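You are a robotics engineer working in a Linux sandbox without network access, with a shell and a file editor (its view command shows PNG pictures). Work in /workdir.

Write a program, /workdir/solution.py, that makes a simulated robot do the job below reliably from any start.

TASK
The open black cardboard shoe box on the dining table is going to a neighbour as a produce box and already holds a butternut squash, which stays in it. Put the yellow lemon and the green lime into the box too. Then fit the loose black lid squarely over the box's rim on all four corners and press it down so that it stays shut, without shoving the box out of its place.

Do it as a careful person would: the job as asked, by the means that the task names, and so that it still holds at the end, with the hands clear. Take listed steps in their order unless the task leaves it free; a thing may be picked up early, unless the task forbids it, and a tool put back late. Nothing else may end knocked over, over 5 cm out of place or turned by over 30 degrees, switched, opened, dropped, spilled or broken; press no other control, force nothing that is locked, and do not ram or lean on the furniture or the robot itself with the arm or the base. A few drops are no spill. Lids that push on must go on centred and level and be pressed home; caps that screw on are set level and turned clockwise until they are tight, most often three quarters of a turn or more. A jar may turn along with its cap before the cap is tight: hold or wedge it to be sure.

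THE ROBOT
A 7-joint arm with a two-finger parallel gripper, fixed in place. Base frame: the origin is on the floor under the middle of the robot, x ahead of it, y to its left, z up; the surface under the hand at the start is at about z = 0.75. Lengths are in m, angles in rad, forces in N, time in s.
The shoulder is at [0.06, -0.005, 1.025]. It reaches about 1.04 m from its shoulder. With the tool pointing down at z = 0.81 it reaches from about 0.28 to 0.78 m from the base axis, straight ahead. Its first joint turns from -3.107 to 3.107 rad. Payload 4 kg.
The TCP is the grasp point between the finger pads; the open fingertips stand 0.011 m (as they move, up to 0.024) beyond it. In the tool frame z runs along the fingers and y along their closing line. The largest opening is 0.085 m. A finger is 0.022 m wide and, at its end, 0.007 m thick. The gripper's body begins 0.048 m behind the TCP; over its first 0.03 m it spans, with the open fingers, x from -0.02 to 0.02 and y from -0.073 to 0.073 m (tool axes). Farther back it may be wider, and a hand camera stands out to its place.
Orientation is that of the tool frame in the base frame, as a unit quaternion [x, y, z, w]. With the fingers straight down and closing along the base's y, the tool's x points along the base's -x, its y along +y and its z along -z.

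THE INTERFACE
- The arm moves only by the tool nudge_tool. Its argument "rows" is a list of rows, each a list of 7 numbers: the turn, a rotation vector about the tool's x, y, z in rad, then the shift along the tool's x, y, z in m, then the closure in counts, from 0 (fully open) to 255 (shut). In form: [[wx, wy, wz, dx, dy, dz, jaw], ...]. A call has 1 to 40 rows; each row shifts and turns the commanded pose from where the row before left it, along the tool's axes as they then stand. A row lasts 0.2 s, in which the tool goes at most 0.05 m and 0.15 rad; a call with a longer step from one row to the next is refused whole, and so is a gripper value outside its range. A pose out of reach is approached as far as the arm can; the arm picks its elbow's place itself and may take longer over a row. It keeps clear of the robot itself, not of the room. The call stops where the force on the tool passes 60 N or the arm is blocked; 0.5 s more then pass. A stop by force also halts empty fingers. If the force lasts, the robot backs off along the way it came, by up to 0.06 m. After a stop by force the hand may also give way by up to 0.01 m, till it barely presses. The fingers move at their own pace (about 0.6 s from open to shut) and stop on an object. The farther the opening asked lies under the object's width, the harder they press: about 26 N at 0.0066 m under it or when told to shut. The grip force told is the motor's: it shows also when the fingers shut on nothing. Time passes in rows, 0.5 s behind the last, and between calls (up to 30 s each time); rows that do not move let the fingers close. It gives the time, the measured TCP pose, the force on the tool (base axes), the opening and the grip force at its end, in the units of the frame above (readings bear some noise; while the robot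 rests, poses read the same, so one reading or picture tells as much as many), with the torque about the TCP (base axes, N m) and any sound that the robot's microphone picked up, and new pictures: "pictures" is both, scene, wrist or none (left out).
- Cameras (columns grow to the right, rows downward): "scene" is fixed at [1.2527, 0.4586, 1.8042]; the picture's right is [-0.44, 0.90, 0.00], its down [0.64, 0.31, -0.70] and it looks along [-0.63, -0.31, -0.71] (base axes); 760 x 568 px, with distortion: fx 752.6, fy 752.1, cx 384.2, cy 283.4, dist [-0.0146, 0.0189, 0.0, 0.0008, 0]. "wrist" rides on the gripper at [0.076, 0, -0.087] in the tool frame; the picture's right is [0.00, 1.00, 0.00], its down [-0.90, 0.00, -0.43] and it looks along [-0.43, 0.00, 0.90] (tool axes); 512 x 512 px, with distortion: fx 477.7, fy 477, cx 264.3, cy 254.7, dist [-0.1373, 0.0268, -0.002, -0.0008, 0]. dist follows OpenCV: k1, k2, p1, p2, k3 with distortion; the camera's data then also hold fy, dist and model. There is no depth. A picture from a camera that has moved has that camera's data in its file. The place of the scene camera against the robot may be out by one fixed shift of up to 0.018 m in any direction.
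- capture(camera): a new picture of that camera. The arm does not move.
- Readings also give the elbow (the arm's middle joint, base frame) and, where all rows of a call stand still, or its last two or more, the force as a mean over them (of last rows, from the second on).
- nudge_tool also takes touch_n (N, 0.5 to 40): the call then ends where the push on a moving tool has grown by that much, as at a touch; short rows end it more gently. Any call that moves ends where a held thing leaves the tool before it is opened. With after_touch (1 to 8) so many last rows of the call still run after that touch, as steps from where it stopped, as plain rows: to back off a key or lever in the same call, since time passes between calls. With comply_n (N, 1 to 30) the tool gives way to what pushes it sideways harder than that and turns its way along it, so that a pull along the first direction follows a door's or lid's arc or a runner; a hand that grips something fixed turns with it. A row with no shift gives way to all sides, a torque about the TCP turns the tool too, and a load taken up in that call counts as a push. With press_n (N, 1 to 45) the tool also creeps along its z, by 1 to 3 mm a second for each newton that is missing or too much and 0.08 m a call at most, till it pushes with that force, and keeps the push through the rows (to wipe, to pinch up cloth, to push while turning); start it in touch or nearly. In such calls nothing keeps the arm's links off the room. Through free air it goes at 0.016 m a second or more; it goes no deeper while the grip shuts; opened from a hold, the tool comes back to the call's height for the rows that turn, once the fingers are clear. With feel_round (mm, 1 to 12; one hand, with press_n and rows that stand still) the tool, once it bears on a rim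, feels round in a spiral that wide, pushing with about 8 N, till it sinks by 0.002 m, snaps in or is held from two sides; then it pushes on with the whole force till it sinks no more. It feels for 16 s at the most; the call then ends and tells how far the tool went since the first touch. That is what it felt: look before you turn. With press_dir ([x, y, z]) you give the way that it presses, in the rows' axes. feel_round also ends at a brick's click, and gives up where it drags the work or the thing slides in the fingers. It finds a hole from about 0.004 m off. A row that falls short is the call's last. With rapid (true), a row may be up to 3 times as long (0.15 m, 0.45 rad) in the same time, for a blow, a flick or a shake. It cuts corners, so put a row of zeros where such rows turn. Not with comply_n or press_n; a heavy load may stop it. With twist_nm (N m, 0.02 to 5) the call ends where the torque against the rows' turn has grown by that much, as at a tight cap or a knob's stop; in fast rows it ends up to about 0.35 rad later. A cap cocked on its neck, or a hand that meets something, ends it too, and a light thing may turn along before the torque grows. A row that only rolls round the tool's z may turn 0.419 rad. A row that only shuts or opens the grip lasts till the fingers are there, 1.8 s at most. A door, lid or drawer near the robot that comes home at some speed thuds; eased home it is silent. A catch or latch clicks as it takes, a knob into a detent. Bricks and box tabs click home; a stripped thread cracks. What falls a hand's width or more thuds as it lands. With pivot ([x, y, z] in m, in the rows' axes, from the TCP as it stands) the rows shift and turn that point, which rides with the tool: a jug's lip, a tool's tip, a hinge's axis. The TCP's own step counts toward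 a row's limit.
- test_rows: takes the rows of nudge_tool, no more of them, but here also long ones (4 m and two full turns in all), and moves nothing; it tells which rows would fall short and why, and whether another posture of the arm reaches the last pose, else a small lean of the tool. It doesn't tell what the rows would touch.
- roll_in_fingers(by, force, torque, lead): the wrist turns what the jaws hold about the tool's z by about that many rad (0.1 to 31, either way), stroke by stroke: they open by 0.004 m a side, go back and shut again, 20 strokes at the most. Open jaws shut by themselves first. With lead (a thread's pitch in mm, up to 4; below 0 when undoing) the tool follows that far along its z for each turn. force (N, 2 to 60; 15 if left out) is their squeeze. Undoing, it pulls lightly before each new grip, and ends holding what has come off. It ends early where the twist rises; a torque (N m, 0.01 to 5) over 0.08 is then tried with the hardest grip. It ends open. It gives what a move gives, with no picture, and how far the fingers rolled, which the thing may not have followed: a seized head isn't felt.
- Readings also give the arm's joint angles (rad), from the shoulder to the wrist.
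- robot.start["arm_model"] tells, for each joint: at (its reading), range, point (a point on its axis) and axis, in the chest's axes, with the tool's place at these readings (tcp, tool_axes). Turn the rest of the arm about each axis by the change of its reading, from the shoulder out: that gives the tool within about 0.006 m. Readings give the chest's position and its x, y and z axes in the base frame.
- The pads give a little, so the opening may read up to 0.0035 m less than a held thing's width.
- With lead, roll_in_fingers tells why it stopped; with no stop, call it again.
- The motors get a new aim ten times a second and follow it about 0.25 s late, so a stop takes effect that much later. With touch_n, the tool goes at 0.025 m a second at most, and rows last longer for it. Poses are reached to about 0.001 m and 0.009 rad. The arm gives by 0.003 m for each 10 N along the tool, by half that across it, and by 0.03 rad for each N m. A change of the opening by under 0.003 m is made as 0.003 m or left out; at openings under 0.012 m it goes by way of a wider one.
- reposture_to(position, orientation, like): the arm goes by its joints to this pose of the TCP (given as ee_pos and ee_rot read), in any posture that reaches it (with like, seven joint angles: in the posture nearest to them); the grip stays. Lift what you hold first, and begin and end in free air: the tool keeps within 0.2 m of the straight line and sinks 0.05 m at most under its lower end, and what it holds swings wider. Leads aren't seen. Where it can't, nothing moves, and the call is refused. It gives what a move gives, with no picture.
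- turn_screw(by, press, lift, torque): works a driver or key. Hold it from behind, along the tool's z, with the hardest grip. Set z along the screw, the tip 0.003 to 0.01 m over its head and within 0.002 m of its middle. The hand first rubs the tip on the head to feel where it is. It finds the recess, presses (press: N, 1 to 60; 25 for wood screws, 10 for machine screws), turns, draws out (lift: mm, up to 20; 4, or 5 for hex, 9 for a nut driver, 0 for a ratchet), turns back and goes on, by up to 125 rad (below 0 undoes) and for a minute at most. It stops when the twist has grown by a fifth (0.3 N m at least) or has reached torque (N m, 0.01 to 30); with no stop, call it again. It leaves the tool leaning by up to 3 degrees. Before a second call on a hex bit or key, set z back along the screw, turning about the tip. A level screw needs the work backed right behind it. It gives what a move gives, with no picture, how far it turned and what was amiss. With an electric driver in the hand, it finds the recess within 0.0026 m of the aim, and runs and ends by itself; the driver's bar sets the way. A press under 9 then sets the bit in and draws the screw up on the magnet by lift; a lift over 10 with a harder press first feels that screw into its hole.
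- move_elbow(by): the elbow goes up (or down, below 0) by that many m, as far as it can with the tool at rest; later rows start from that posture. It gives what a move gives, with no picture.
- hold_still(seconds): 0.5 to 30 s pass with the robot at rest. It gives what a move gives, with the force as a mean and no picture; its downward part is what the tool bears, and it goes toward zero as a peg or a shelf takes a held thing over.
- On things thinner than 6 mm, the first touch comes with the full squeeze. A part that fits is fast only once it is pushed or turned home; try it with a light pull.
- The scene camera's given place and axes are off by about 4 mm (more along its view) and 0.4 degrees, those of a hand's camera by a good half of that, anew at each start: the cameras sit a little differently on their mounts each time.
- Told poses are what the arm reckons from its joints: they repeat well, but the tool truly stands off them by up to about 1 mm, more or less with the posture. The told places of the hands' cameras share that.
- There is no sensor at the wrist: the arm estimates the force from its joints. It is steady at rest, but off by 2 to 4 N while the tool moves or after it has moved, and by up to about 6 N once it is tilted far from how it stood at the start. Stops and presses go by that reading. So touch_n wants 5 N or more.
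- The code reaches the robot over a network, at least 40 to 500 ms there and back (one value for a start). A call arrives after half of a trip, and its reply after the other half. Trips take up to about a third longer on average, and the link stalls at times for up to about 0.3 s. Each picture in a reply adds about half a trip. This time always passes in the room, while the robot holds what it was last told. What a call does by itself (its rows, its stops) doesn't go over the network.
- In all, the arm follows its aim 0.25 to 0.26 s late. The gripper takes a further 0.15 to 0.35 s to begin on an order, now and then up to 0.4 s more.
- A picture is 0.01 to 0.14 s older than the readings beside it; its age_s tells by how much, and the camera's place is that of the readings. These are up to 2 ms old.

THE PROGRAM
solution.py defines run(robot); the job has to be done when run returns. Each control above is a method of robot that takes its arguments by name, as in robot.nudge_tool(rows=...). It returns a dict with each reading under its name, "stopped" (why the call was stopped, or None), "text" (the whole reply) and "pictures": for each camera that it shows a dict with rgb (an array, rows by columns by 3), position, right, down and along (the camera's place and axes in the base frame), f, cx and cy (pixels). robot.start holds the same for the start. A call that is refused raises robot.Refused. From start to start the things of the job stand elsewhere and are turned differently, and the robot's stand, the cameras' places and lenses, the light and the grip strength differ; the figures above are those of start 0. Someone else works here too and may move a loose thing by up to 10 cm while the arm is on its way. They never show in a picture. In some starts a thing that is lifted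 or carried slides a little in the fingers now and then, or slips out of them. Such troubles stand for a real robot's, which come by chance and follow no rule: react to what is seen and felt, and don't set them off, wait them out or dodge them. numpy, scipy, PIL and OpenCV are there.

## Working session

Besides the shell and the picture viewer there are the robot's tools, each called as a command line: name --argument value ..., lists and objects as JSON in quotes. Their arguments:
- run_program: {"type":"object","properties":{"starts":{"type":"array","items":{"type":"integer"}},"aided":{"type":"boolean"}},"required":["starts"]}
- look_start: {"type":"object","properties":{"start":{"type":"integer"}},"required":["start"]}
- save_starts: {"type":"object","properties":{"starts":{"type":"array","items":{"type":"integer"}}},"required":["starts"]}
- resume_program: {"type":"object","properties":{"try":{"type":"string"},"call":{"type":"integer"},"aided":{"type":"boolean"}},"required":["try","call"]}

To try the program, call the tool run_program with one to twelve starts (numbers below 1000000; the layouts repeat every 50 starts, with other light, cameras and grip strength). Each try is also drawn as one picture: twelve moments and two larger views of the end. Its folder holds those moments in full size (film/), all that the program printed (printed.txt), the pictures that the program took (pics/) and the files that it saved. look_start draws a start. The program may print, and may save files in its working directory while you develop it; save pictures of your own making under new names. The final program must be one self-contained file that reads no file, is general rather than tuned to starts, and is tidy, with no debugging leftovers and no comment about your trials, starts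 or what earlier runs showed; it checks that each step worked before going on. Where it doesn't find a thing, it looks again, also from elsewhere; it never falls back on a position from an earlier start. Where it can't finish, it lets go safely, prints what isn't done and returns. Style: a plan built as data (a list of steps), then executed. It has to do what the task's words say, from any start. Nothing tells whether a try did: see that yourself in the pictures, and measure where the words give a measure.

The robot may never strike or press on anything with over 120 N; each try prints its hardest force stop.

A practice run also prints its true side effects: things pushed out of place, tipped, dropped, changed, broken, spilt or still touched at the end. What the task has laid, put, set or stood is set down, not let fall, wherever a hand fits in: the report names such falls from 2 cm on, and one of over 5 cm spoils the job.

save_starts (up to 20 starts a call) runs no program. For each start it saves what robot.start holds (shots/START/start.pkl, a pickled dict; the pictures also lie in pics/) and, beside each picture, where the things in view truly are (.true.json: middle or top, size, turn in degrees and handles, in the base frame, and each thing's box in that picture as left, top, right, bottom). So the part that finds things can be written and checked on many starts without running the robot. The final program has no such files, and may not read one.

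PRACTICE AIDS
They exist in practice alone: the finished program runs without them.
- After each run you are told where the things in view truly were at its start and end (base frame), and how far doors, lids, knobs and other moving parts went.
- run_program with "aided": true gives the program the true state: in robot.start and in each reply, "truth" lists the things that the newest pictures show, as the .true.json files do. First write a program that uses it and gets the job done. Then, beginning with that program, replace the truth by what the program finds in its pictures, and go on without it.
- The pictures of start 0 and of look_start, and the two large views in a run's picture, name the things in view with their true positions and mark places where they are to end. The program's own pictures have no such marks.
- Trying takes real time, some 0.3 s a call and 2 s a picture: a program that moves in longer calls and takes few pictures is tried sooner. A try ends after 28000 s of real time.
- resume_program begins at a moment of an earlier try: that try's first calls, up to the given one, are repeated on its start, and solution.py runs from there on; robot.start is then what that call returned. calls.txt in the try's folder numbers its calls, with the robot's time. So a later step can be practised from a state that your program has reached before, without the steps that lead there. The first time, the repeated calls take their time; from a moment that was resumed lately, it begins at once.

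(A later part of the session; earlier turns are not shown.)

```bash
cd /workdir; cat src/30_vision.py
```

```text
# ---------------------------------------------------------------------------------------------
# Pictures
# ---------------------------------------------------------------------------------------------

WOOD_RGB = np.array([1.0, 0.68, 0.42])


def hue_saturation_value(rgb):
    return np.moveaxis(cv2.cvtColor(rgb.astype(np.float32), cv2.COLOR_RGB2HSV), -1, 0)


def between(values, low, high):
    return (values > low) & (values < high)


def disc(radius):
    return cv2.getStructuringElement(cv2.MORPH_ELLIPSE, (2 * radius + 1, 2 * radius + 1))


def camera_pose(picture):
    axes = np.column_stack([picture["right"], picture["down"], picture["along"]])
    return Pose(np.array(picture["position"], float), turn(turn_vector(axes)))


class Camera:
    """What is known about a camera: its colour gains and the error of its mount."""

    def __init__(self):
        self.gains = np.ones(3)
        self.error = np.zeros(6)

    def balance(self, views):
        """Sets the gains so that the table's wood has its usual tone in these views."""
        rgb = np.concatenate([cv2.blur(view.raw, (4, 4))[::4, ::4] for view in views]) / 255
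        hue, saturation, value = hue_saturation_value(rgb)
        wood = rgb[between(hue, 12, 34) & between(saturation, 0.42, 0.8) & between(value, 0.2, 0.9)]
        if len(wood) > 1000:
            self.gains = WOOD_RGB / np.median(wood / wood[:, :1], 0)


class View:
    """One picture, with the means to go between its pixels and the base frame."""

    def __init__(self, picture, camera, hand=None):
        self.camera, self.told = camera, camera_pose(picture)
        self.matrix = np.array([[picture["f"], 0, picture["cx"]],
                                [0, picture.get("fy", picture["f"]), picture["cy"]], [0, 0, 1]])
        self.distortion = np.array(picture.get("dist", np.zeros(5)), float)
        self.raw = np.array(picture["rgb"], np.uint8)
        self.clear = np.zeros(self.raw.shape[:2], np.uint8)
        self.clear[2:-2, 2:-2] = 1
        if hand:
            self.hide_fingers(*hand)

    def colours(self):
        """The picture with the camera's colour cast taken out, from 0 to 1."""
        levels = np.linspace(0, 1, 256)[:, None]
        table = np.where(levels > 0.97, levels, np.minimum(levels * self.camera.gains, 1))
        return cv2.LUT(self.raw, table[None].astype(np.float32))

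    def tones(self):
        """Hue, saturation and value."""
        return hue_saturation_value(cv2.GaussianBlur(self.colours(), (0, 0), 1.0))

    def hide_fingers(self, tool, opening):
        corners = np.array(list(product((-1, 1), repeat=3)))
        for middle, half in list(zip(*hand_blocks(opening)))[:6]:
            outline = self.project(tool.place(middle + corners * (half + 0.003)), self.told)
            cv2.fillConvexPoly(self.clear, cv2.convexHull(outline.astype(np.int32)), 0)

    @property
    def pose(self):
        return self.told.changed(self.camera.error)

    def project(self, points, pose=None):
        local = (pose or self.pose).local(points)
        x, y = (local[..., i] / np.maximum(local[..., 2], 1e-3) for i in (0, 1))
        k1, k2, p1, p2, k3 = self.distortion
        r2 = np.minimum(x * x + y * y, 1.5)
        radial = 1 + k1 * r2 + k2 * r2 ** 2 + k3 * r2 ** 3
        bent = np.stack([x * radial + 2 * p1 * x * y + p2 * (r2 + 2 * x * x),
                         y * radial + p1 * (r2 + 2 * y * y) + 2 * p2 * x * y], -1)
        return np.clip(bent * np.diag(self.matrix)[:2] + self.matrix[:2, 2], -3000, 3000)

    def rays(self, pixels):
        flat = cv2.undistortPoints(np.array(pixels, float).reshape(-1, 1, 2), self.matrix, self.distortion)[:, 0]
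        rays = np.column_stack([flat, np.ones(len(flat))]) @ self.pose.R.T
        return rays / np.linalg.norm(rays, axis=1, keepdims=True)

    @staticmethod
    def read(image, pixels):
        """The image's values at a 2-d array of pixels."""
        return cv2.remap(image.astype(np.float32), pixels.astype(np.float32), None, cv2.INTER_LINEAR)

    def wood(self):
        hue, saturation, _ = self.tones()
        return between(hue, 19, 32) & between(saturation, 0.40, 0.72)

    def cardboard(self):
        hue, saturation, _ = self.tones()
        return between(hue, 31, 42) & between(saturation, 0.33, 0.85)

    def black(self):
        _, saturation, value = self.tones()
        return (saturation < 0.33) & (value < 0.5)

    def vividness(self):
        """Brightness plus colourfulness: low only on black."""
        red, green, blue = cv2.split(self.colours())
        return 2 * np.maximum(np.maximum(red, green), blue) - np.minimum(np.minimum(red, green), blue)


def mosaic(views, images, points):
    """The mean of the views' images at a 2-d array of points, and which points were seen at all."""
    total, weight = 0, 0
    for view, image in zip(views, images):
        pixels = view.project(points)
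        seen = view.read(view.clear, pixels)
        total, weight = total + seen * view.read(image, pixels), weight + seen
    return total / np.maximum(weight, 1e-6), weight > 0.5


# ---------------------------------------------------------------------------------------------
# Finding the table's edge, the box, the lid and the squash
# ---------------------------------------------------------------------------------------------

CELL = 0.004
GROUND = lattice(np.arange(0.05, 1.2, CELL), np.arange(-0.7, 0.85, CELL), [0.0])[:, :, 0]


def best_match(image, seen, depth_in_shape, reach, yaws, band=0.014, fill=0.0):
    """Where and how turned a shape stands out best from its surround: score, cell and yaw."""
    span = np.arange(-int(reach / CELL), int(reach / CELL) + 1) * CELL
    offsets = lattice(span, span, [0.0])[:, :, 0]
    image, seen = (image * seen).astype(np.float32), seen.astype(np.float32)

    def mean(region):
        kernel = (region / region.sum()).astype(np.float32)
        cover = cv2.filter2D(seen, -1, kernel, borderType=cv2.BORDER_CONSTANT)
        return cv2.filter2D(image, -1, kernel, borderType=cv2.BORDER_CONSTANT) / np.maximum(cover, 1e-3), cover

    best = (-np.inf, None, None)
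    for yaw in yaws:
        depth = depth_in_shape(offsets @ turn(UP, yaw))
        inside, cover_in = mean(between(depth, 0, band) + fill * (depth > 0))
        outside, cover_out = mean(between(depth, -band, 0))
        score = (inside - outside) * np.minimum(1, np.minimum(cover_in, cover_out) / 0.8)
        if score.max() > best[0]:
            best = (score.max(), np.unravel_index(score.argmax(), score.shape), yaw)
    return best


def find_rectangle(views, masks, size, z):
    """The rough pose of a level rectangle at this height that the masks fill, or None."""
    image, seen = mosaic(views, masks, GROUND + z * UP)
    seen &= block_gap(GROUND[..., :2], PLATFORM[0][:2], PLATFORM[1][:2]) > 0
    score, cell, yaw = best_match(image, seen, lambda p: -block_gap(p[..., :2], 0, size[:2] / 2), 0.21,
                                  np.radians(np.arange(0, 180, 3)), fill=0.3)
    return level_pose(*GROUND[cell][:2], z, yaw) if score > 0.4 else None


def find_table_edge(views):
    """A frame on the table's near edge whose x points onto the table, or None.

    The edge is the line with most wood just inside it, most floor just outside it, and no wood farther out.
    """
    wood, seen = mosaic(views, [view.wood() for view in views], GROUND + TABLE_Z * UP)
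    points, wood, best = GROUND[seen], wood[seen], (60, None)
    for yaw in np.radians(np.arange(-45, 45, 0.5)):
        row = np.round(points @ heading(yaw) / CELL).astype(int) + 200
        wood_before, floor_before = (np.cumsum(np.bincount(row, cells, 500)) for cells in (wood, 1 - wood))
        inside, outside = wood_before[6:] - wood_before[3:-3], floor_before[3:-3] - floor_before[:-6]
        score = np.minimum(inside, outside) - (wood_before[3:-3] - wood_before[:-6]) - 0.1 * wood_before[:-6]
        if score.max() > best[0]:
            best = (score.max(), Pose((score.argmax() - 196.5) * CELL * heading(yaw) + TABLE_Z * UP, turn(UP, yaw)))
    return best[1]


SQUASH_BALLS = np.array([(-0.064, 0.051), (-0.045, 0.049), (-0.025, 0.043), (-0.005, 0.037), (0.015, 0.033),
                         (0.035, 0.031), (0.055, 0.030), (0.075, 0.028)])
SQUASH_Z = TABLE_Z + 0.054


def depth_in_squash(points):
    return np.max([r - np.linalg.norm(points - x * X, axis=-1) for x, r in SQUASH_BALLS], 0)


def find_squash(view, box):
    """The pose of the squash (x towards its neck) in a view from above the box, or None."""
    spots = lattice(*(np.arange(-s / 2, s / 2, CELL) for s in BOX[:2]), [SQUASH_Z - RIM_Z])[:, :, 0]
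    light, seen = mosaic([view], [np.log(view.tones()[2] + 0.02)], box.place(spots))
    score, cell, yaw = best_match(light, seen, depth_in_squash, 0.14, np.radians(np.arange(0, 360, 5)), band=0.01)
    return box @ Pose(spots[cell], turn(UP, yaw)) if score > 0.25 else None


def outline(size, pose, eye, open_top):
    """Points on the edges of a black block that show from the eye: place, direction, way to the black side.

    The block's frame lies in the middle of its top. An open top shows as a black-to-brown step all round.
    """
    eye, half, edges = pose.local(eye), size / 2, []
    middle = -half[2] * UP
    faces = [(axis, side) for axis in range(3) for side in (-1, 1)]
    facing = {(axis, side): side * (eye - middle)[axis] > half[axis] for axis, side in faces}
    for a, b in product(faces, faces):
        if a[0] >= b[0]:
            continue
        out_a, out_b = (side * np.eye(3)[axis] for axis, side in (a, b))
        along = np.eye(3)[3 - a[0] - b[0]]
        centre = middle + (out_a + out_b) * half
        if open_top and b == (2, 1):
            centre, black_side = centre - 0.0015 * out_a, out_a
        elif facing[a] != facing[b]:
            black_side = -(out_a + out_b)
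            centre = centre + 0.0005 * black_side
        else:
            continue
        reach = along @ half - 0.008
        edges += [(centre + t * along, along, black_side) for t in np.arange(-reach, reach, 0.008)]
    return np.array(edges).transpose(1, 0, 2)


def seek_edges(view, pose, edges, width):
    """Where the edges show in the view, sought so many pixels to either side.

    Gives the edge points that were found, their pixels, the pixel normals, and how many were in sight.
    """
    points, along, black_side = edges
    pixels = view.project(pose.place(points))
    tangent = view.project(pose.place(points + 0.002 * along)) - pixels
    tangent /= np.linalg.norm(tangent, axis=1, keepdims=True) + 1e-9
    normal = tangent[:, ::-1] * [1, -1]
    normal *= np.sign(np.sum(normal * (pixels - view.project(pose.place(points + 0.002 * black_side))), 1))[:, None]
    across = np.arange(-width - 1, width + 1.01, 0.25)
    lines = pixels[:, None] + across[:, None] * normal[:, None]
    image = view.vividness()
    profile = np.mean([view.read(image, lines + t * tangent[:, None]) for t in range(-2, 3)], 0)
    rise = ndimage.gaussian_filter1d(np.sqrt(profile + 0.02), 3, order=1)[:, 4:-4] * 4
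    in_sight = view.read(view.clear, lines).min(1) > 0.9
    found = in_sight & (rise.max(1) > 0.02) & between(rise.argmax(1), 0, rise.shape[1] - 1)
    hits = pixels + across[4 + rise.argmax(1), None] * normal
    return points[found], hits[found], normal[found], in_sight.sum()


LEVEL = [0, 1, 5]
FREE = [0, 1, 2, 3, 4, 5]
MOUNT_SPREAD = np.array([0.002, 0.002, 0.003, 0.004, 0.004, 0.004])


def fit_blocks(views, blocks, calibrate=False, widths=(14, 8, 4, 3)):
    """Fits blocks (size, open top, rough pose, free axes) to their outlines, and if asked the camera's mount.

    Gives their poses, and for each the share of its outline in sight that was found where it belongs.
    """
    camera, poses = views[0].camera, [block[2] for block in blocks]
    starts = np.cumsum([0] + [len(block[3]) for block in blocks])

    def unpack(x):
        changes = np.zeros((len(blocks), 6))
        for change, block, start in zip(changes, blocks, starts):
            change[block[3]] = x[start:start + len(block[3])]
        return [pose.changed(c) for pose, c in zip(poses, changes)], x[-6:] if calibrate else camera.error

    def misses(x):
        moved, error = unpack(x)
        return [np.sum((view.project(moved[i].place(points), view.told.changed(error)) - hits) * normal, 1)
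                for i, view, (points, hits, normal, _) in sought]

    def residuals(x):
        prior = [x[:starts[-1]] / 0.05] + ([x[-6:] / MOUNT_SPREAD] * 8 if calibrate else [])
        return np.concatenate(misses(x) + prior)

    for width in widths:
        sought = [(i, view, seek_edges(view, poses[i], outline(size, poses[i], view.pose.p, open_top), width))
                  for i, (size, open_top, _, _) in enumerate(blocks) for view in views]
        first = np.concatenate([np.zeros(starts[-1]), camera.error if calibrate else []])
        x = least_squares(residuals, first, loss="cauchy", f_scale=width / 4, x_scale=0.001, max_nfev=25).x
        last = misses(x)
        poses, camera.error = unpack(x)
    good, in_sight = np.zeros((2, len(blocks)))
    for (i, _, found), miss in zip(sought, last):
        good[i] += np.sum(np.abs(miss) < 1.5)
        in_sight[i] += found[3]
    return poses, good / np.maximum(in_sight, 60)


# ---------------------------------------------------------------------------------------------
# Finding the fruit and the things that stand around
# ---------------------------------------------------------------------------------------------

class Fruit(NamedTuple):
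    name: str
    length: float
    width: float
    hues: tuple
    core_hues: tuple
    saturation: float

    @property
    def radii(self):
        return np.array([self.length, self.width, self.width]) / 2

    @property
    def opening(self):
        return min(self.length + 0.019, MAX_OPENING)


LEMON = Fruit("lemon", 0.084, 0.057, (39, 66), (41, 58), 0.66)
LIME = Fruit("lime", 0.059, 0.047, (48, 110), (67, 105), 0.58)


class Sighting(NamedTuple):
    eye: np.ndarray
    ray: np.ndarray
    distance: float
    long_axis: np.ndarray

    def at_height(self, z):
        return self.eye + self.ray * (z - self.eye[2]) / self.ray[2]

    def misses(self, point):
        return np.linalg.norm(np.cross(point - self.eye, self.ray))


def fruit_mask(view, fruit):
    """The pixels of the fruit's colour, with the highlights among them."""
    hue, saturation, value = view.tones()
    coloured = between(hue, *fruit.hues) & (saturation > fruit.saturation - 0.33) & (value > 0.12)
    strong = coloured & between(hue, *fruit.core_hues) & (saturation > fruit.saturation)
    strong = ndimage.binary_opening(strong, disc(2))
    near = ndimage.distance_transform_edt(~strong) < 18
    patches, _ = ndimage.label(coloured & (near | (value > 0.92)))
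    mask = ndimage.binary_fill_holes(np.isin(patches, patches[strong]))
    return cv2.morphologyEx(mask.astype(np.uint8), cv2.MORPH_OPEN, disc(3))


def sight_fruit(view, fruit):
    """The whole, oval patches of the fruit's colour that have its size somewhere just above the table."""
    sightings = []
    for contour in cv2.findContours(fruit_mask(view, fruit), cv2.RETR_EXTERNAL, cv2.CHAIN_APPROX_NONE)[0]:
        hull = cv2.convexHull(contour)
        if cv2.contourArea(contour) < max(120, 0.85 * cv2.contourArea(hull)):
            continue
        if view.read(view.clear, contour).min() < 0.5:
            continue
        rays = view.rays(hull)
        axes = frame(rays.mean(0), view.pose.R[:, 1])
        local = rays @ axes
        m = cv2.moments((1000 * local[:, :2] / local[:, 2:]).astype(np.float32))
        spread, ways = np.linalg.eigh(np.array([[m["mu20"], m["mu11"]], [m["mu11"], m["mu02"]]]) / m["m00"])
        across, lengthways = 4 * np.sqrt(spread) / 1000 + 1 / view.matrix[0, 0]
        ray = unit(axes @ [m["m10"] / m["m00"], m["m01"] / m["m00"], 1000])
        distance = fruit.width / across
        on_table = (TABLE_Z + fruit.width / 2 - view.pose.p[2]) / min(ray[2], -0.05)
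        if 0.68 < distance / on_table < 1.2 and lengthways / across < 1.15 * fruit.length / fruit.width:
            long_axis = axes[:, :2] @ ways[:, 1]
            sightings.append(Sighting(view.pose.p, ray, distance, unit(long_axis - ray * long_axis[2] / ray[2])))
    return sightings


def triangulate(sightings):
    """The point nearest to the sightings' rays, and by how much it misses them."""
    aside = [np.eye(3) - np.outer(s.ray, s.ray) for s in sightings]
    point = np.linalg.lstsq(sum(aside), sum(A @ s.eye for A, s in zip(aside, sightings)), rcond=None)[0]
    return point, max(np.linalg.norm(A @ (point - s.eye)) for A, s in zip(aside, sightings))


def bare_table(view):
    """The pixels that show nothing but the table's top. Glass gives itself away by its edges."""
    light = cv2.GaussianBlur(np.log(view.tones()[2] + 0.03), (0, 0), 0.8)
    smooth = np.abs(light - cv2.GaussianBlur(light, (0, 0), 2.5)) < 0.03
    bare = (view.wood() & smooth & (view.clear > 0)).astype(np.uint8)
    return cv2.dilate(cv2.erode(bare, disc(9)), disc(7))


def find_clutter(views):
    """Points that fill whatever stands on the table: the space through which no view sees the bare top.

    Patches as wide as a plate or a napkin are taken to be flat.
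    """
    masks = [bare_table(view) for view in views]
    standing, points = np.ones(GROUND.shape[:2], np.uint8), []
    for layer, height in enumerate(np.arange(0.008, TALLEST, 0.008)):
        cells = np.nonzero(cv2.dilate(standing, disc(1)))
        spots = GROUND[cells] + (TABLE_Z + height) * UP
        rows = np.resize(spots, (len(spots) // 1000 + 1, 1000, 3))
        free = np.any([view.read(mask, view.project(rows)) > 0.9 for view, mask in zip(views, masks)], 0)
        standing[cells] = ~free.ravel()[:len(spots)]
        if layer == 0:
            standing = cv2.morphologyEx(standing, cv2.MORPH_OPEN, disc(1))
            flat = cv2.dilate(cv2.erode(standing, disc(17)), disc(20))
        if height > FLAT:
            standing[flat > 0] = 0
        points.append(GROUND[standing > 0] + (TABLE_Z + height) * UP)
    return np.vstack(points)
```

```bash
cd /workdir; cat src/40_room.py src/50_fruit.py src/60_lid.py
```

```text
# ---------------------------------------------------------------------------------------------
# The room as it has been seen, and the looking itself
# ---------------------------------------------------------------------------------------------

def ball_points(count):
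    """Points spread evenly over the unit sphere."""
    z = 1 - (2 * np.arange(count) + 1) / count
    angle = np.arange(count) * np.pi * (3 - np.sqrt(5))
    return np.column_stack([np.sqrt(1 - z * z) * np.cos(angle), np.sqrt(1 - z * z) * np.sin(angle), z])


def block_points(size, open_top):
    """Points on the sides, and the top if it has one, of a block whose frame is in the middle of its top."""
    x, y = (np.linspace(-s / 2, s / 2, int(s / 0.006)) for s in size[:2])
    z = np.arange(0, -size[2], -0.015)
    faces = [lattice(x, y[[0, -1]], z), lattice(x[[0, -1]], y, z)] + [lattice(x[::2], y[::2], [0.0])] * (not open_top)
    return np.vstack([face.reshape(-1, 3) for face in faces])


def over_block(points, pose, size, margin):
    return block_gap(pose.local(points)[..., :2], 0, size[:2] / 2) < margin


class Room:
    """Where the table and the things of the job were last seen."""

    def __init__(self):
        self.edge = level_pose(0.18, 0.0, TABLE_Z, 0.0)
        self.box = self.lid = self.squash = None
        self.fruit = {}

    def blocks(self):
        return [(pose, size) for pose, size in ((self.box, BOX), (self.lid, LID)) if pose is not None]

    def table_gap(self, points, height=0.0):
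        return block_gap(self.edge.local(points), [1.0, 0.0, height - 1.0], [1.0, 2.0, 1.0])

    def headroom(self, points):
        return self.table_gap(points, TALLEST)

    def gap(self, points):
        gaps = [block_gap(pose.local(points), -size[2] / 2 * UP, size / 2) for pose, size in self.blocks()]
        return np.min(gaps + [self.table_gap(points, FLAT)], 0)

    def surfaces(self, without):
        """Points on the box, the lid, the squash and the other fruit."""
        parts = [pose.place(block_points(size - [CARD, CARD, 0], size is BOX)) for pose, size in self.blocks()]
        parts += [pose.place(ball_points(200) * fruit.radii) for fruit, pose in self.fruit.items() if fruit != without]
        if self.squash is not None:
            skin = np.vstack([x * X + r * ball_points(500) for x, r in SQUASH_BALLS])
            parts.append(self.squash.place(skin[(depth_in_squash(skin) < 0.001) & (skin[:, 2] > -0.02)]))
        return np.vstack(parts)

    def clutter(self, views):
        """Points that fill whatever else stands on the table."""
        points = find_clutter(views)
        other = self.edge.local(points)[:, 0] > 0
        for pose, size in self.blocks():
            other &= ~over_block(points, pose, size, 0.015)
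        for fruit, pose in self.fruit.items():
            other &= np.linalg.norm(pose.local(points)[:, :2] / (fruit.radii[:2] + 0.014), axis=1) > 1
        return points[other]

    def in_box(self, fruit):
        place = self.fruit[fruit].p
        return over_block(place, self.box, BOX, -0.01) and place[2] + fruit.width / 2 < RIM_Z


class Eyes:
    """Takes pictures with the wrist camera."""

    # Where the camera is and what it looks at, to see the table within reach, and then farther round.
    SWEEP = [((0.38, 0.36, 1.33), (0.42, 0.38)), ((0.42, -0.05, 1.33), (0.50, -0.03)),
             ((0.70, -0.25, 1.25), (0.78, -0.08)), ((0.70, 0.30, 1.25), (0.78, 0.12))]
    WIDER_SWEEP = [((0.62, 0.05, 1.40), (0.80, 0.05)), ((0.55, 0.48, 1.35), (0.68, 0.48)),
                   ((0.30, 0.15, 1.40), (0.38, 0.15)), ((0.35, -0.35, 1.38), (0.42, -0.35)),
                   ((0.62, -0.32, 1.33), (0.78, -0.35))]

    def __init__(self, robot, arm):
        self.robot, self.arm = robot, arm
        self.camera, self.views = Camera(), []
        picture = robot.start["pictures"]["wrist"]
        self.mount = arm.pose.inverse() @ camera_pose(picture)
        self.keep(picture)

    def keep(self, picture):
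        self.views.append(View(picture, self.camera, (self.arm.pose, self.arm.opening)))
        return self.views[-1]

    def snap(self):
        return self.keep(self.robot.capture(camera="wrist")["pictures"]["wrist"])

    def look(self, eye, at, rolls=np.radians(np.arange(0, 360, 45))):
        """A view of a point from this place, or from the nearest one in reach; rolls are the picture's ways down."""
        eye = np.array(eye, float)
        for _ in range(8):
            poses = [Pose(eye, frame(at - eye, heading(roll))) @ self.mount.inverse() for roll in rolls]
            ways = [(self.arm.chain([pose]), pose) for pose in poses if pose.p[2] > CLEAR_Z - 0.02]
            ways = [(way, pose) for way, pose in ways if way]
            if ways:
                (_, postures), pose = min(ways, key=lambda option: option[0][0])
                self.arm.travel(postures[0], pose)
                return self.snap()
            eye += 0.04 * unit([0.42, 0.0, 1.25] - eye)
        raise Trouble("the camera cannot get there")

    def look_down(self, at, height, **more):
        return self.look(at + height * UP, at, **more)

    def sweep(self, stations):
        return [self.look(eye, np.array([*at, TABLE_Z])) for eye, at in stations]


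# ---------------------------------------------------------------------------------------------
# Choosing how to take a fruit and where to set it down
# ---------------------------------------------------------------------------------------------

RELEASE = 0.012


class HandField:
    """The distance from the space that the hand, and a fruit in it, sweep on their way in along the tool's z."""

    STEP = 0.0025
    LOW, HIGH = np.array([-0.09, -0.11, -0.22]), np.array([0.13, 0.11, 0.08])

    def __init__(self, opening, fruit=None, in_hand=None):
        grid = lattice(*(np.arange(a, b, self.STEP, dtype=np.float32) for a, b in zip(self.LOW, self.HIGH)))
        gaps = reduce(np.minimum, (block_gap(grid, *block) for block in zip(*np.float32(hand_blocks(opening)))))
        if fruit:
            for layer, gap in zip(grid, gaps):
                local = in_hand.local(layer) + 1e-9
                outside = np.linalg.norm(local, axis=-1) * (1 - 1 / np.linalg.norm(local / fruit.radii, axis=-1))
                np.minimum(gap, outside, out=gap)
        self.gaps = np.minimum.accumulate(gaps[..., ::-1], axis=2)[..., ::-1]

    def __call__(self, tcps, tools, points):
        """The distances of the points, for each of a batch of poses."""
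        local = (points[None] - tcps[:, None]).astype(np.float32) @ tools.astype(np.float32)
        cells = np.clip((local - self.LOW) / self.STEP + 0.5, 0, np.array(self.gaps.shape) - 1).astype(np.int32)
        return self.gaps[cells[..., 0], cells[..., 1], cells[..., 2]]


def search(cost, low, high, random):
    """Distinct parameter sets between the bounds and their costs, the cheapest first."""
    low, high = np.array(low), np.array(high)
    samples = random.uniform(low, high, (3000, len(low)))
    costs = np.concatenate([cost(part) for part in np.split(samples, 10)])

    def leaders(count):
        order = np.argsort(costs)
        cells = np.round(5 * (samples[order] - low) / (high - low))
        return order[np.sort(np.unique(cells, axis=0, return_index=True)[1])[:count]]

    for spread, count in ((0.1, 100), (0.07, 60), (0.05, 40), (0.03, 25), (0.02, 20), (0.01, 20)):
        fresh = np.resize(samples[leaders(count)], (600, len(low)))
        fresh = np.clip(fresh + spread * (high - low) * random.normal(size=fresh.shape), low, high)
        samples, costs = np.vstack([samples, fresh]), np.concatenate([costs, cost(fresh)])
    best = leaders(40)
    return samples[best], costs[best]


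def leaning(lean_x, lean_y, yaw):
    """Batches of tool axes that point down, turned by yaw and then leaned."""
    return turn(np.column_stack([lean_x, lean_y, 0 * yaw])) @ turn(np.outer(yaw, UP)) @ TOOL_DOWN


def hover(pose):
    """The pose drawn back along the tool's z into free air."""
    return pose.backed((CLEAR_Z - pose.p[2]) / -pose.R[2, 2])


def reach_cost(tcps, tools):
    above = tcps + tools[..., 2] * (CLEAR_Z - tcps[:, 2:]) / tools[:, 2:, 2]
    return (np.maximum(np.maximum(stretch(tcps, tools), stretch(above, tools)) - REACH + 0.025, 0) / 0.01) ** 2


def tightness(gaps, scale):
    """A cost that rises steeply as a gap closes, and on in a straight line beyond."""
    return np.where(gaps > 0, np.exp(-np.abs(gaps) / scale), 1 - gaps / scale)


def lowest_fingertip(tcps, tools, opening):
    corners = lattice([-0.011, 0.011], [-opening / 2 - 0.008, opening / 2 + 0.008], [fingertip(opening)])
    return tcps[:, 2] + (tools[:, 2] @ corners.reshape(-1, 3).T).min(1)


def nearby(points, place, most, random):
    points = points[np.linalg.norm((points - place)[:, :2], axis=1) < 0.19]
    return np.vstack([random.permutation(points)[:most], place + UP])


def first_in_reach(arm, poses, costs, limit):
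    """Of the cheapest few poses that the arm can go in to, the easiest: the pose, and the posture above it."""
    options = []
    for pose, cost in zip(poses, costs):
        if cost > limit or len(options) >= 4:
            break
        way = arm.chain([hover(pose), pose.backed(0.1), pose])
        if way:
            options.append((cost + 0.5 * way[0], pose, way[1][0]))
    if not options:
        raise Trouble("the hand finds no room within reach")
    return min(options, key=lambda option: option[0])[1:]


def plan_grasp(arm, fruit, clutter):
    """A grip across the fruit that keeps the hand off everything else."""
    lying = arm.room.fruit[fruit]
    field = HandField(fruit.opening)
    solid = nearby(arm.room.surfaces(fruit), lying.p, 1500, arm.random)
    clutter = nearby(clutter[::5], lying.p, 1500, arm.random)

    def poses(x):
        tools = leaning(*x.T[:3])
        return lying.p - x[:, 3:] * tools[..., 2], tools

    def cost(x):
        tcps, tools = poses(x)
        lowest = np.minimum(lowest_fingertip(tcps, tools, fruit.opening), lowest_fingertip(tcps, tools, fruit.width))
        askew = np.abs(tools[..., 1] @ lying.R[:, 0]) * (fruit.length - fruit.width)
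        crowding = np.exp(-np.maximum(field(tcps, tools, clutter), 0) / 0.004).sum(1)
        return (25 * tightness(field(tcps, tools, solid).min(1), 0.004) + 2 * np.log1p(crowding)
                + 12 * tightness(lowest - lying.p[2] + fruit.width / 2, 0.002) + reach_cost(tcps, tools)
                + (askew / 0.007) ** 2 + (tools[:, 2, 1] / 0.3) ** 2 + (np.hypot(*x.T[:2]) / 0.5) ** 2
                + (x[:, 3] / 0.008) ** 2)

    x, costs = search(cost, [-0.8, -0.8, -np.pi, 0.0], [0.8, 0.8, np.pi, 0.014], arm.random)
    return first_in_reach(arm, map(Pose, *poses(x)), costs, 30)


def plan_set_down(arm, fruit, in_hand, avoid):
    """A pose that lays the held fruit on the box's floor, with room to open the fingers."""
    box = arm.room.box
    field = HandField(arm.opening + RELEASE, fruit, in_hand)
    solid = arm.room.surfaces(fruit)
    solid = solid[over_block(solid, box, BOX, 0.005)]

    def poses(x):
        tools = leaning(*x.T[:3])
        sag = np.linalg.norm((tools @ in_hand.R)[:, 2] * fruit.radii, axis=1)
        middles = box.place(np.column_stack([x[:, 3:], CARD - BOX[2] + sag]))
        return middles - tools @ in_hand.p, tools

    def cost(x):
        tcps, tools = poses(x)
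        shunned = sum(8 * np.exp(-np.linalg.norm(tcps - place, axis=1) / 0.02) for place in avoid)
        return (20 * tightness(field(tcps, tools, solid).min(1), 0.005) + reach_cost(tcps, tools) + shunned
                + 4 * tightness(lowest_fingertip(tcps, tools, arm.opening) - TABLE_Z - CARD, 0.003)
                + (np.hypot(*x.T[:2]) / 0.3) ** 2)

    bounds = np.array([0.35, 0.35, np.pi, *(BOX[:2] - fruit.width) / 2])
    x, costs = search(cost, -bounds, bounds, arm.random)
    return first_in_reach(arm, map(Pose, *poses(x)), costs, 30)


# ---------------------------------------------------------------------------------------------
# Choosing how to take the lid and how to bring it onto the box
# ---------------------------------------------------------------------------------------------

HALF_TURN = Pose(np.zeros(3), turn(UP, np.pi))
CARRY_Z = CLEAR_Z + LID[2]
OVERHANG = 0.065
LID_BALLS = lattice([-0.125, -0.04, 0.04, 0.125], [-0.065, 0.065], [-LID[2] / 2]).reshape(-1, 3)

# The lid goes on by one far corner: that corner is hung outside the box's and drawn against its side, then the other
# far corner is let down. Each row: how far that corner is beyond the box's end, beside it and under its rim; how far
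# the held corner is beside the box; the pitch and the roll in degrees.
SEATING = [(0.010, 0.013, -0.030, 0.012, 10, 7),
           (0.010, 0.013, 0.013, 0.012, 10, 7),
           (0.008, -0.004, 0.013, 0.005, 10, 7),
           (0.008, -0.004, 0.013, 0.005, 10, -1),
           (0.000, 0.001, 0.030, 0.001, 9.5, 0)]


def corners(lid):
    """The four corners of the lid's top."""
    return lid.place(lattice([-0.5, 0.5], [-0.5, 0.5], [0.0]).reshape(-1, 3) * LID)


def apart(lid, other):
    return np.linalg.norm(corners(lid) - corners(other), axis=1).max()


def lid_grip(side, slant):
    """The tool's pose in the lid's frame, pinching a corner at its -x end with the camera looking along its side.

    The lower finger bears both skirts that meet there, so the lid cannot topple between the pads.
    """
    axes = frame(heading(side * slant), side * UP)
    corner_in_hand = [0.0085 + 0.028 * min(np.tan(slant), 0), 0, -0.006]
    return Pose(np.array([-1, side, -1]) * LID / 2 - axes @ corner_in_hand, axes)


def fit_held_lid(view, lid, side, random):
    """The pose of the lid in the fingers, from the outline of its side, and how well that shows.

    A lid that slides droops and swivels about the pinched corner. Its side may shine at this low angle, so edges
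    count whichever way they step; edges within the side count against it.
    """
    length, y, height = LID[0] / 2, side * (LID[1] / 2 - 0.0005), LID[2] - 0.001
    lines = [(length - x, y, z, 1, X) for x in 0.39 - np.geomspace(0.16, 0.39, 35) for z in (-0.001, -height)]
    lines += [(length - x, y, z, -0.4 if x else 1, UP)
              for x in (0, *np.arange(0.02, 0.1, 0.01)) for z in np.linspace(-0.006, 0.006 - height, 16)]
    points, weights, along = (np.array([line[part] for line in lines]) for part in (slice(3), 3, 4))
    pivot = Pose(np.array([-1, side, -1]) * LID / 2 + [0.014, -side * 0.009, 0], turn(UP, -side * 0.98))
    spread = np.array([0.0002, 0.0002, 0.0008, 0.01, 0.08, 0.04])

    def contrasts(changes, blur):
        moved = [pivot.local(p) @ turn(-changes[:, 3:]) + changes[:, None, :3] for p in (points, points + along / 500)]
        pixels, ahead = (view.project((lid @ pivot).place(p)) for p in moved)
        tangent = (ahead - pixels) / np.linalg.norm(ahead - pixels, axis=-1, keepdims=True)
        image = cv2.GaussianBlur(np.sqrt(view.colours() + 0.01), (0, 0), blur) * blur
        dy, dx = (view.read(slope, pixels) for slope in np.gradient(image, axis=(0, 1)))
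        tx, ty = tangent[..., :1], tangent[..., 1:]
        step = np.maximum(np.linalg.norm(dx * ty - dy * tx, axis=-1) - np.linalg.norm(dx * tx + dy * ty, axis=-1), 0)
        return np.sqrt(step / (step + 0.1)) * view.read(view.clear, pixels)

    changes = random.normal(size=(3000, 6)) * spread + [0, 0, 0, 0, 0.04, 0]
    for blur, scale in ((3, 0.3), (3, 0.2), (2, 0.15), (2, 0.1), (1.5, 0.06), (1.5, 0.04), (1.5, 0.02), (1.5, 0.01)):
        scores = np.concatenate([contrasts(part, blur) @ weights for part in np.array_split(changes, 4)])
        best = changes[np.argsort(0.5 * ((changes / spread) ** 2).sum(1) - scores)[:40]]
        changes = np.vstack([best, np.resize(best, (800, 6)) + scale * spread * random.normal(size=(800, 6))])
    return (lid @ pivot).changed(best[0]) @ pivot.inverse(), contrasts(best[:1], blur)[0, weights > 0].mean()


def seating_poses(box, low_side):
    """The poses that the lid goes through to get onto the box, with its +x end leading."""
    corner = np.array([LID[0] / 2 - CARD, low_side * (LID[1] / 2 - CARD), -LID[2]])
    poses = []
    for beyond, beside, under, held_beside, pitch, roll in SEATING:
        yaw = low_side * (beside - held_beside) / BOX[0]
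        R = turn(UP, yaw) @ turn(Y, np.radians(pitch)) @ turn(X, -low_side * np.radians(roll))
        place = np.array([BOX[0] / 2 + beyond, low_side * (BOX[1] / 2 + beside), -under])
        poses.append(box @ Pose(place - R @ corner, R))
    return poses


def swing(start, end, count=9):
    """Poses that take the wrist round in front of the shoulder from one pose to the other."""
    wrists = [pose.backed(WRIST_BACK).p - SHOULDER for pose in (start, end)]
    polar = np.array([[np.hypot(x, y), np.arctan2(y, x), z] for x, y, z in wrists])
    spin, poses = turn_vector(end.R @ start.R.T), []
    for t in np.linspace(0, 1, count + 1)[1:]:
        radius, azimuth, z = polar[0] + t * (polar[1] - polar[0])
        radius += (0.38 - radius) * 0.7 * np.sin(np.pi * t)
        poses.append(Pose(SHOULDER + radius * heading(azimuth) + z * UP, turn(spin, t) @ start.R).backed(-WRIST_BACK))
    return poses


def carry_poses(start, box, grip, low_side):
    """The tool's way from a pose in free air with the lid, over the box, down, and away without it."""
    seats = [pose @ grip for pose in seating_poses(box, low_side)]
    away = seats[-1].backed(0.05)
    return swing(start, box.at_height(CARRY_Z) @ grip), [seats[0], seats[2], seats[-1], away, away.at_height(CLEAR_Z)]


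class LidPlan(NamedTuple):
    cost: float
    lid: Pose
    box: Pose
    grip: Pose
    side: int
    posture: np.ndarray


def run_up(lid, grip):
    """The tool's way in to the lid: in free air, halfway down, before its end, and round it."""
    grasp = lid @ grip
    before = grasp.backed(0.045)
    return [before.at_height(CARRY_Z - LID[2] / 2), before.at_height(RIM_Z), before, grasp]


def overhang(room, lid, grip):
    """How far the lower finger stays from the table's edge."""
    return -room.edge.local((lid @ grip).place([[x, 0, 0.024] for x in (-0.011, 0.011)]))[:, 0].max()


def crowding(clutter, poses):
    """A cost for the clutter in or near the hand at these poses."""
    blocks = list(zip(*hand_blocks(LID[2])))
    near = clutter[np.linalg.norm(clutter - poses[0].p, axis=1) < 0.35]
    gaps = np.min([block_gap(pose.local(near), *block) for pose in poses for block in blocks], 0)
    return 4 * np.log1p(np.sum(gaps < 0.008))


def plan_lid(arm, clutter):
    """The easiest way to pinch a corner of the lid that overhangs the table and carry it onto the box, or None."""
    room, plans = arm.room, []
    for box, lid, side, slant in product([room.box, room.box @ HALF_TURN], [room.lid, room.lid @ HALF_TURN], (1, -1),
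                                         np.radians([-10, -5, 0, 5, 10, 20])):
        grip = lid_grip(side, slant)
        if overhang(room, lid, grip) < 0.008:
            continue
        way_in = run_up(lid, grip)
        lifted = way_in[-1].at_height(way_in[0].p[2])
        carry, landing = carry_poses(lifted, box, grip, side)
        way = arm.chain(way_in + [way_in[-1].at_height(RIM_Z), lifted] + carry + landing)
        if way:
            cost = way[0] + 12 * abs(slant) + crowding(clutter, landing)
            plans.append(LidPlan(cost, lid, box, grip, side, way[1][0]))
    return min(plans, key=lambda plan: plan.cost, default=None)
```

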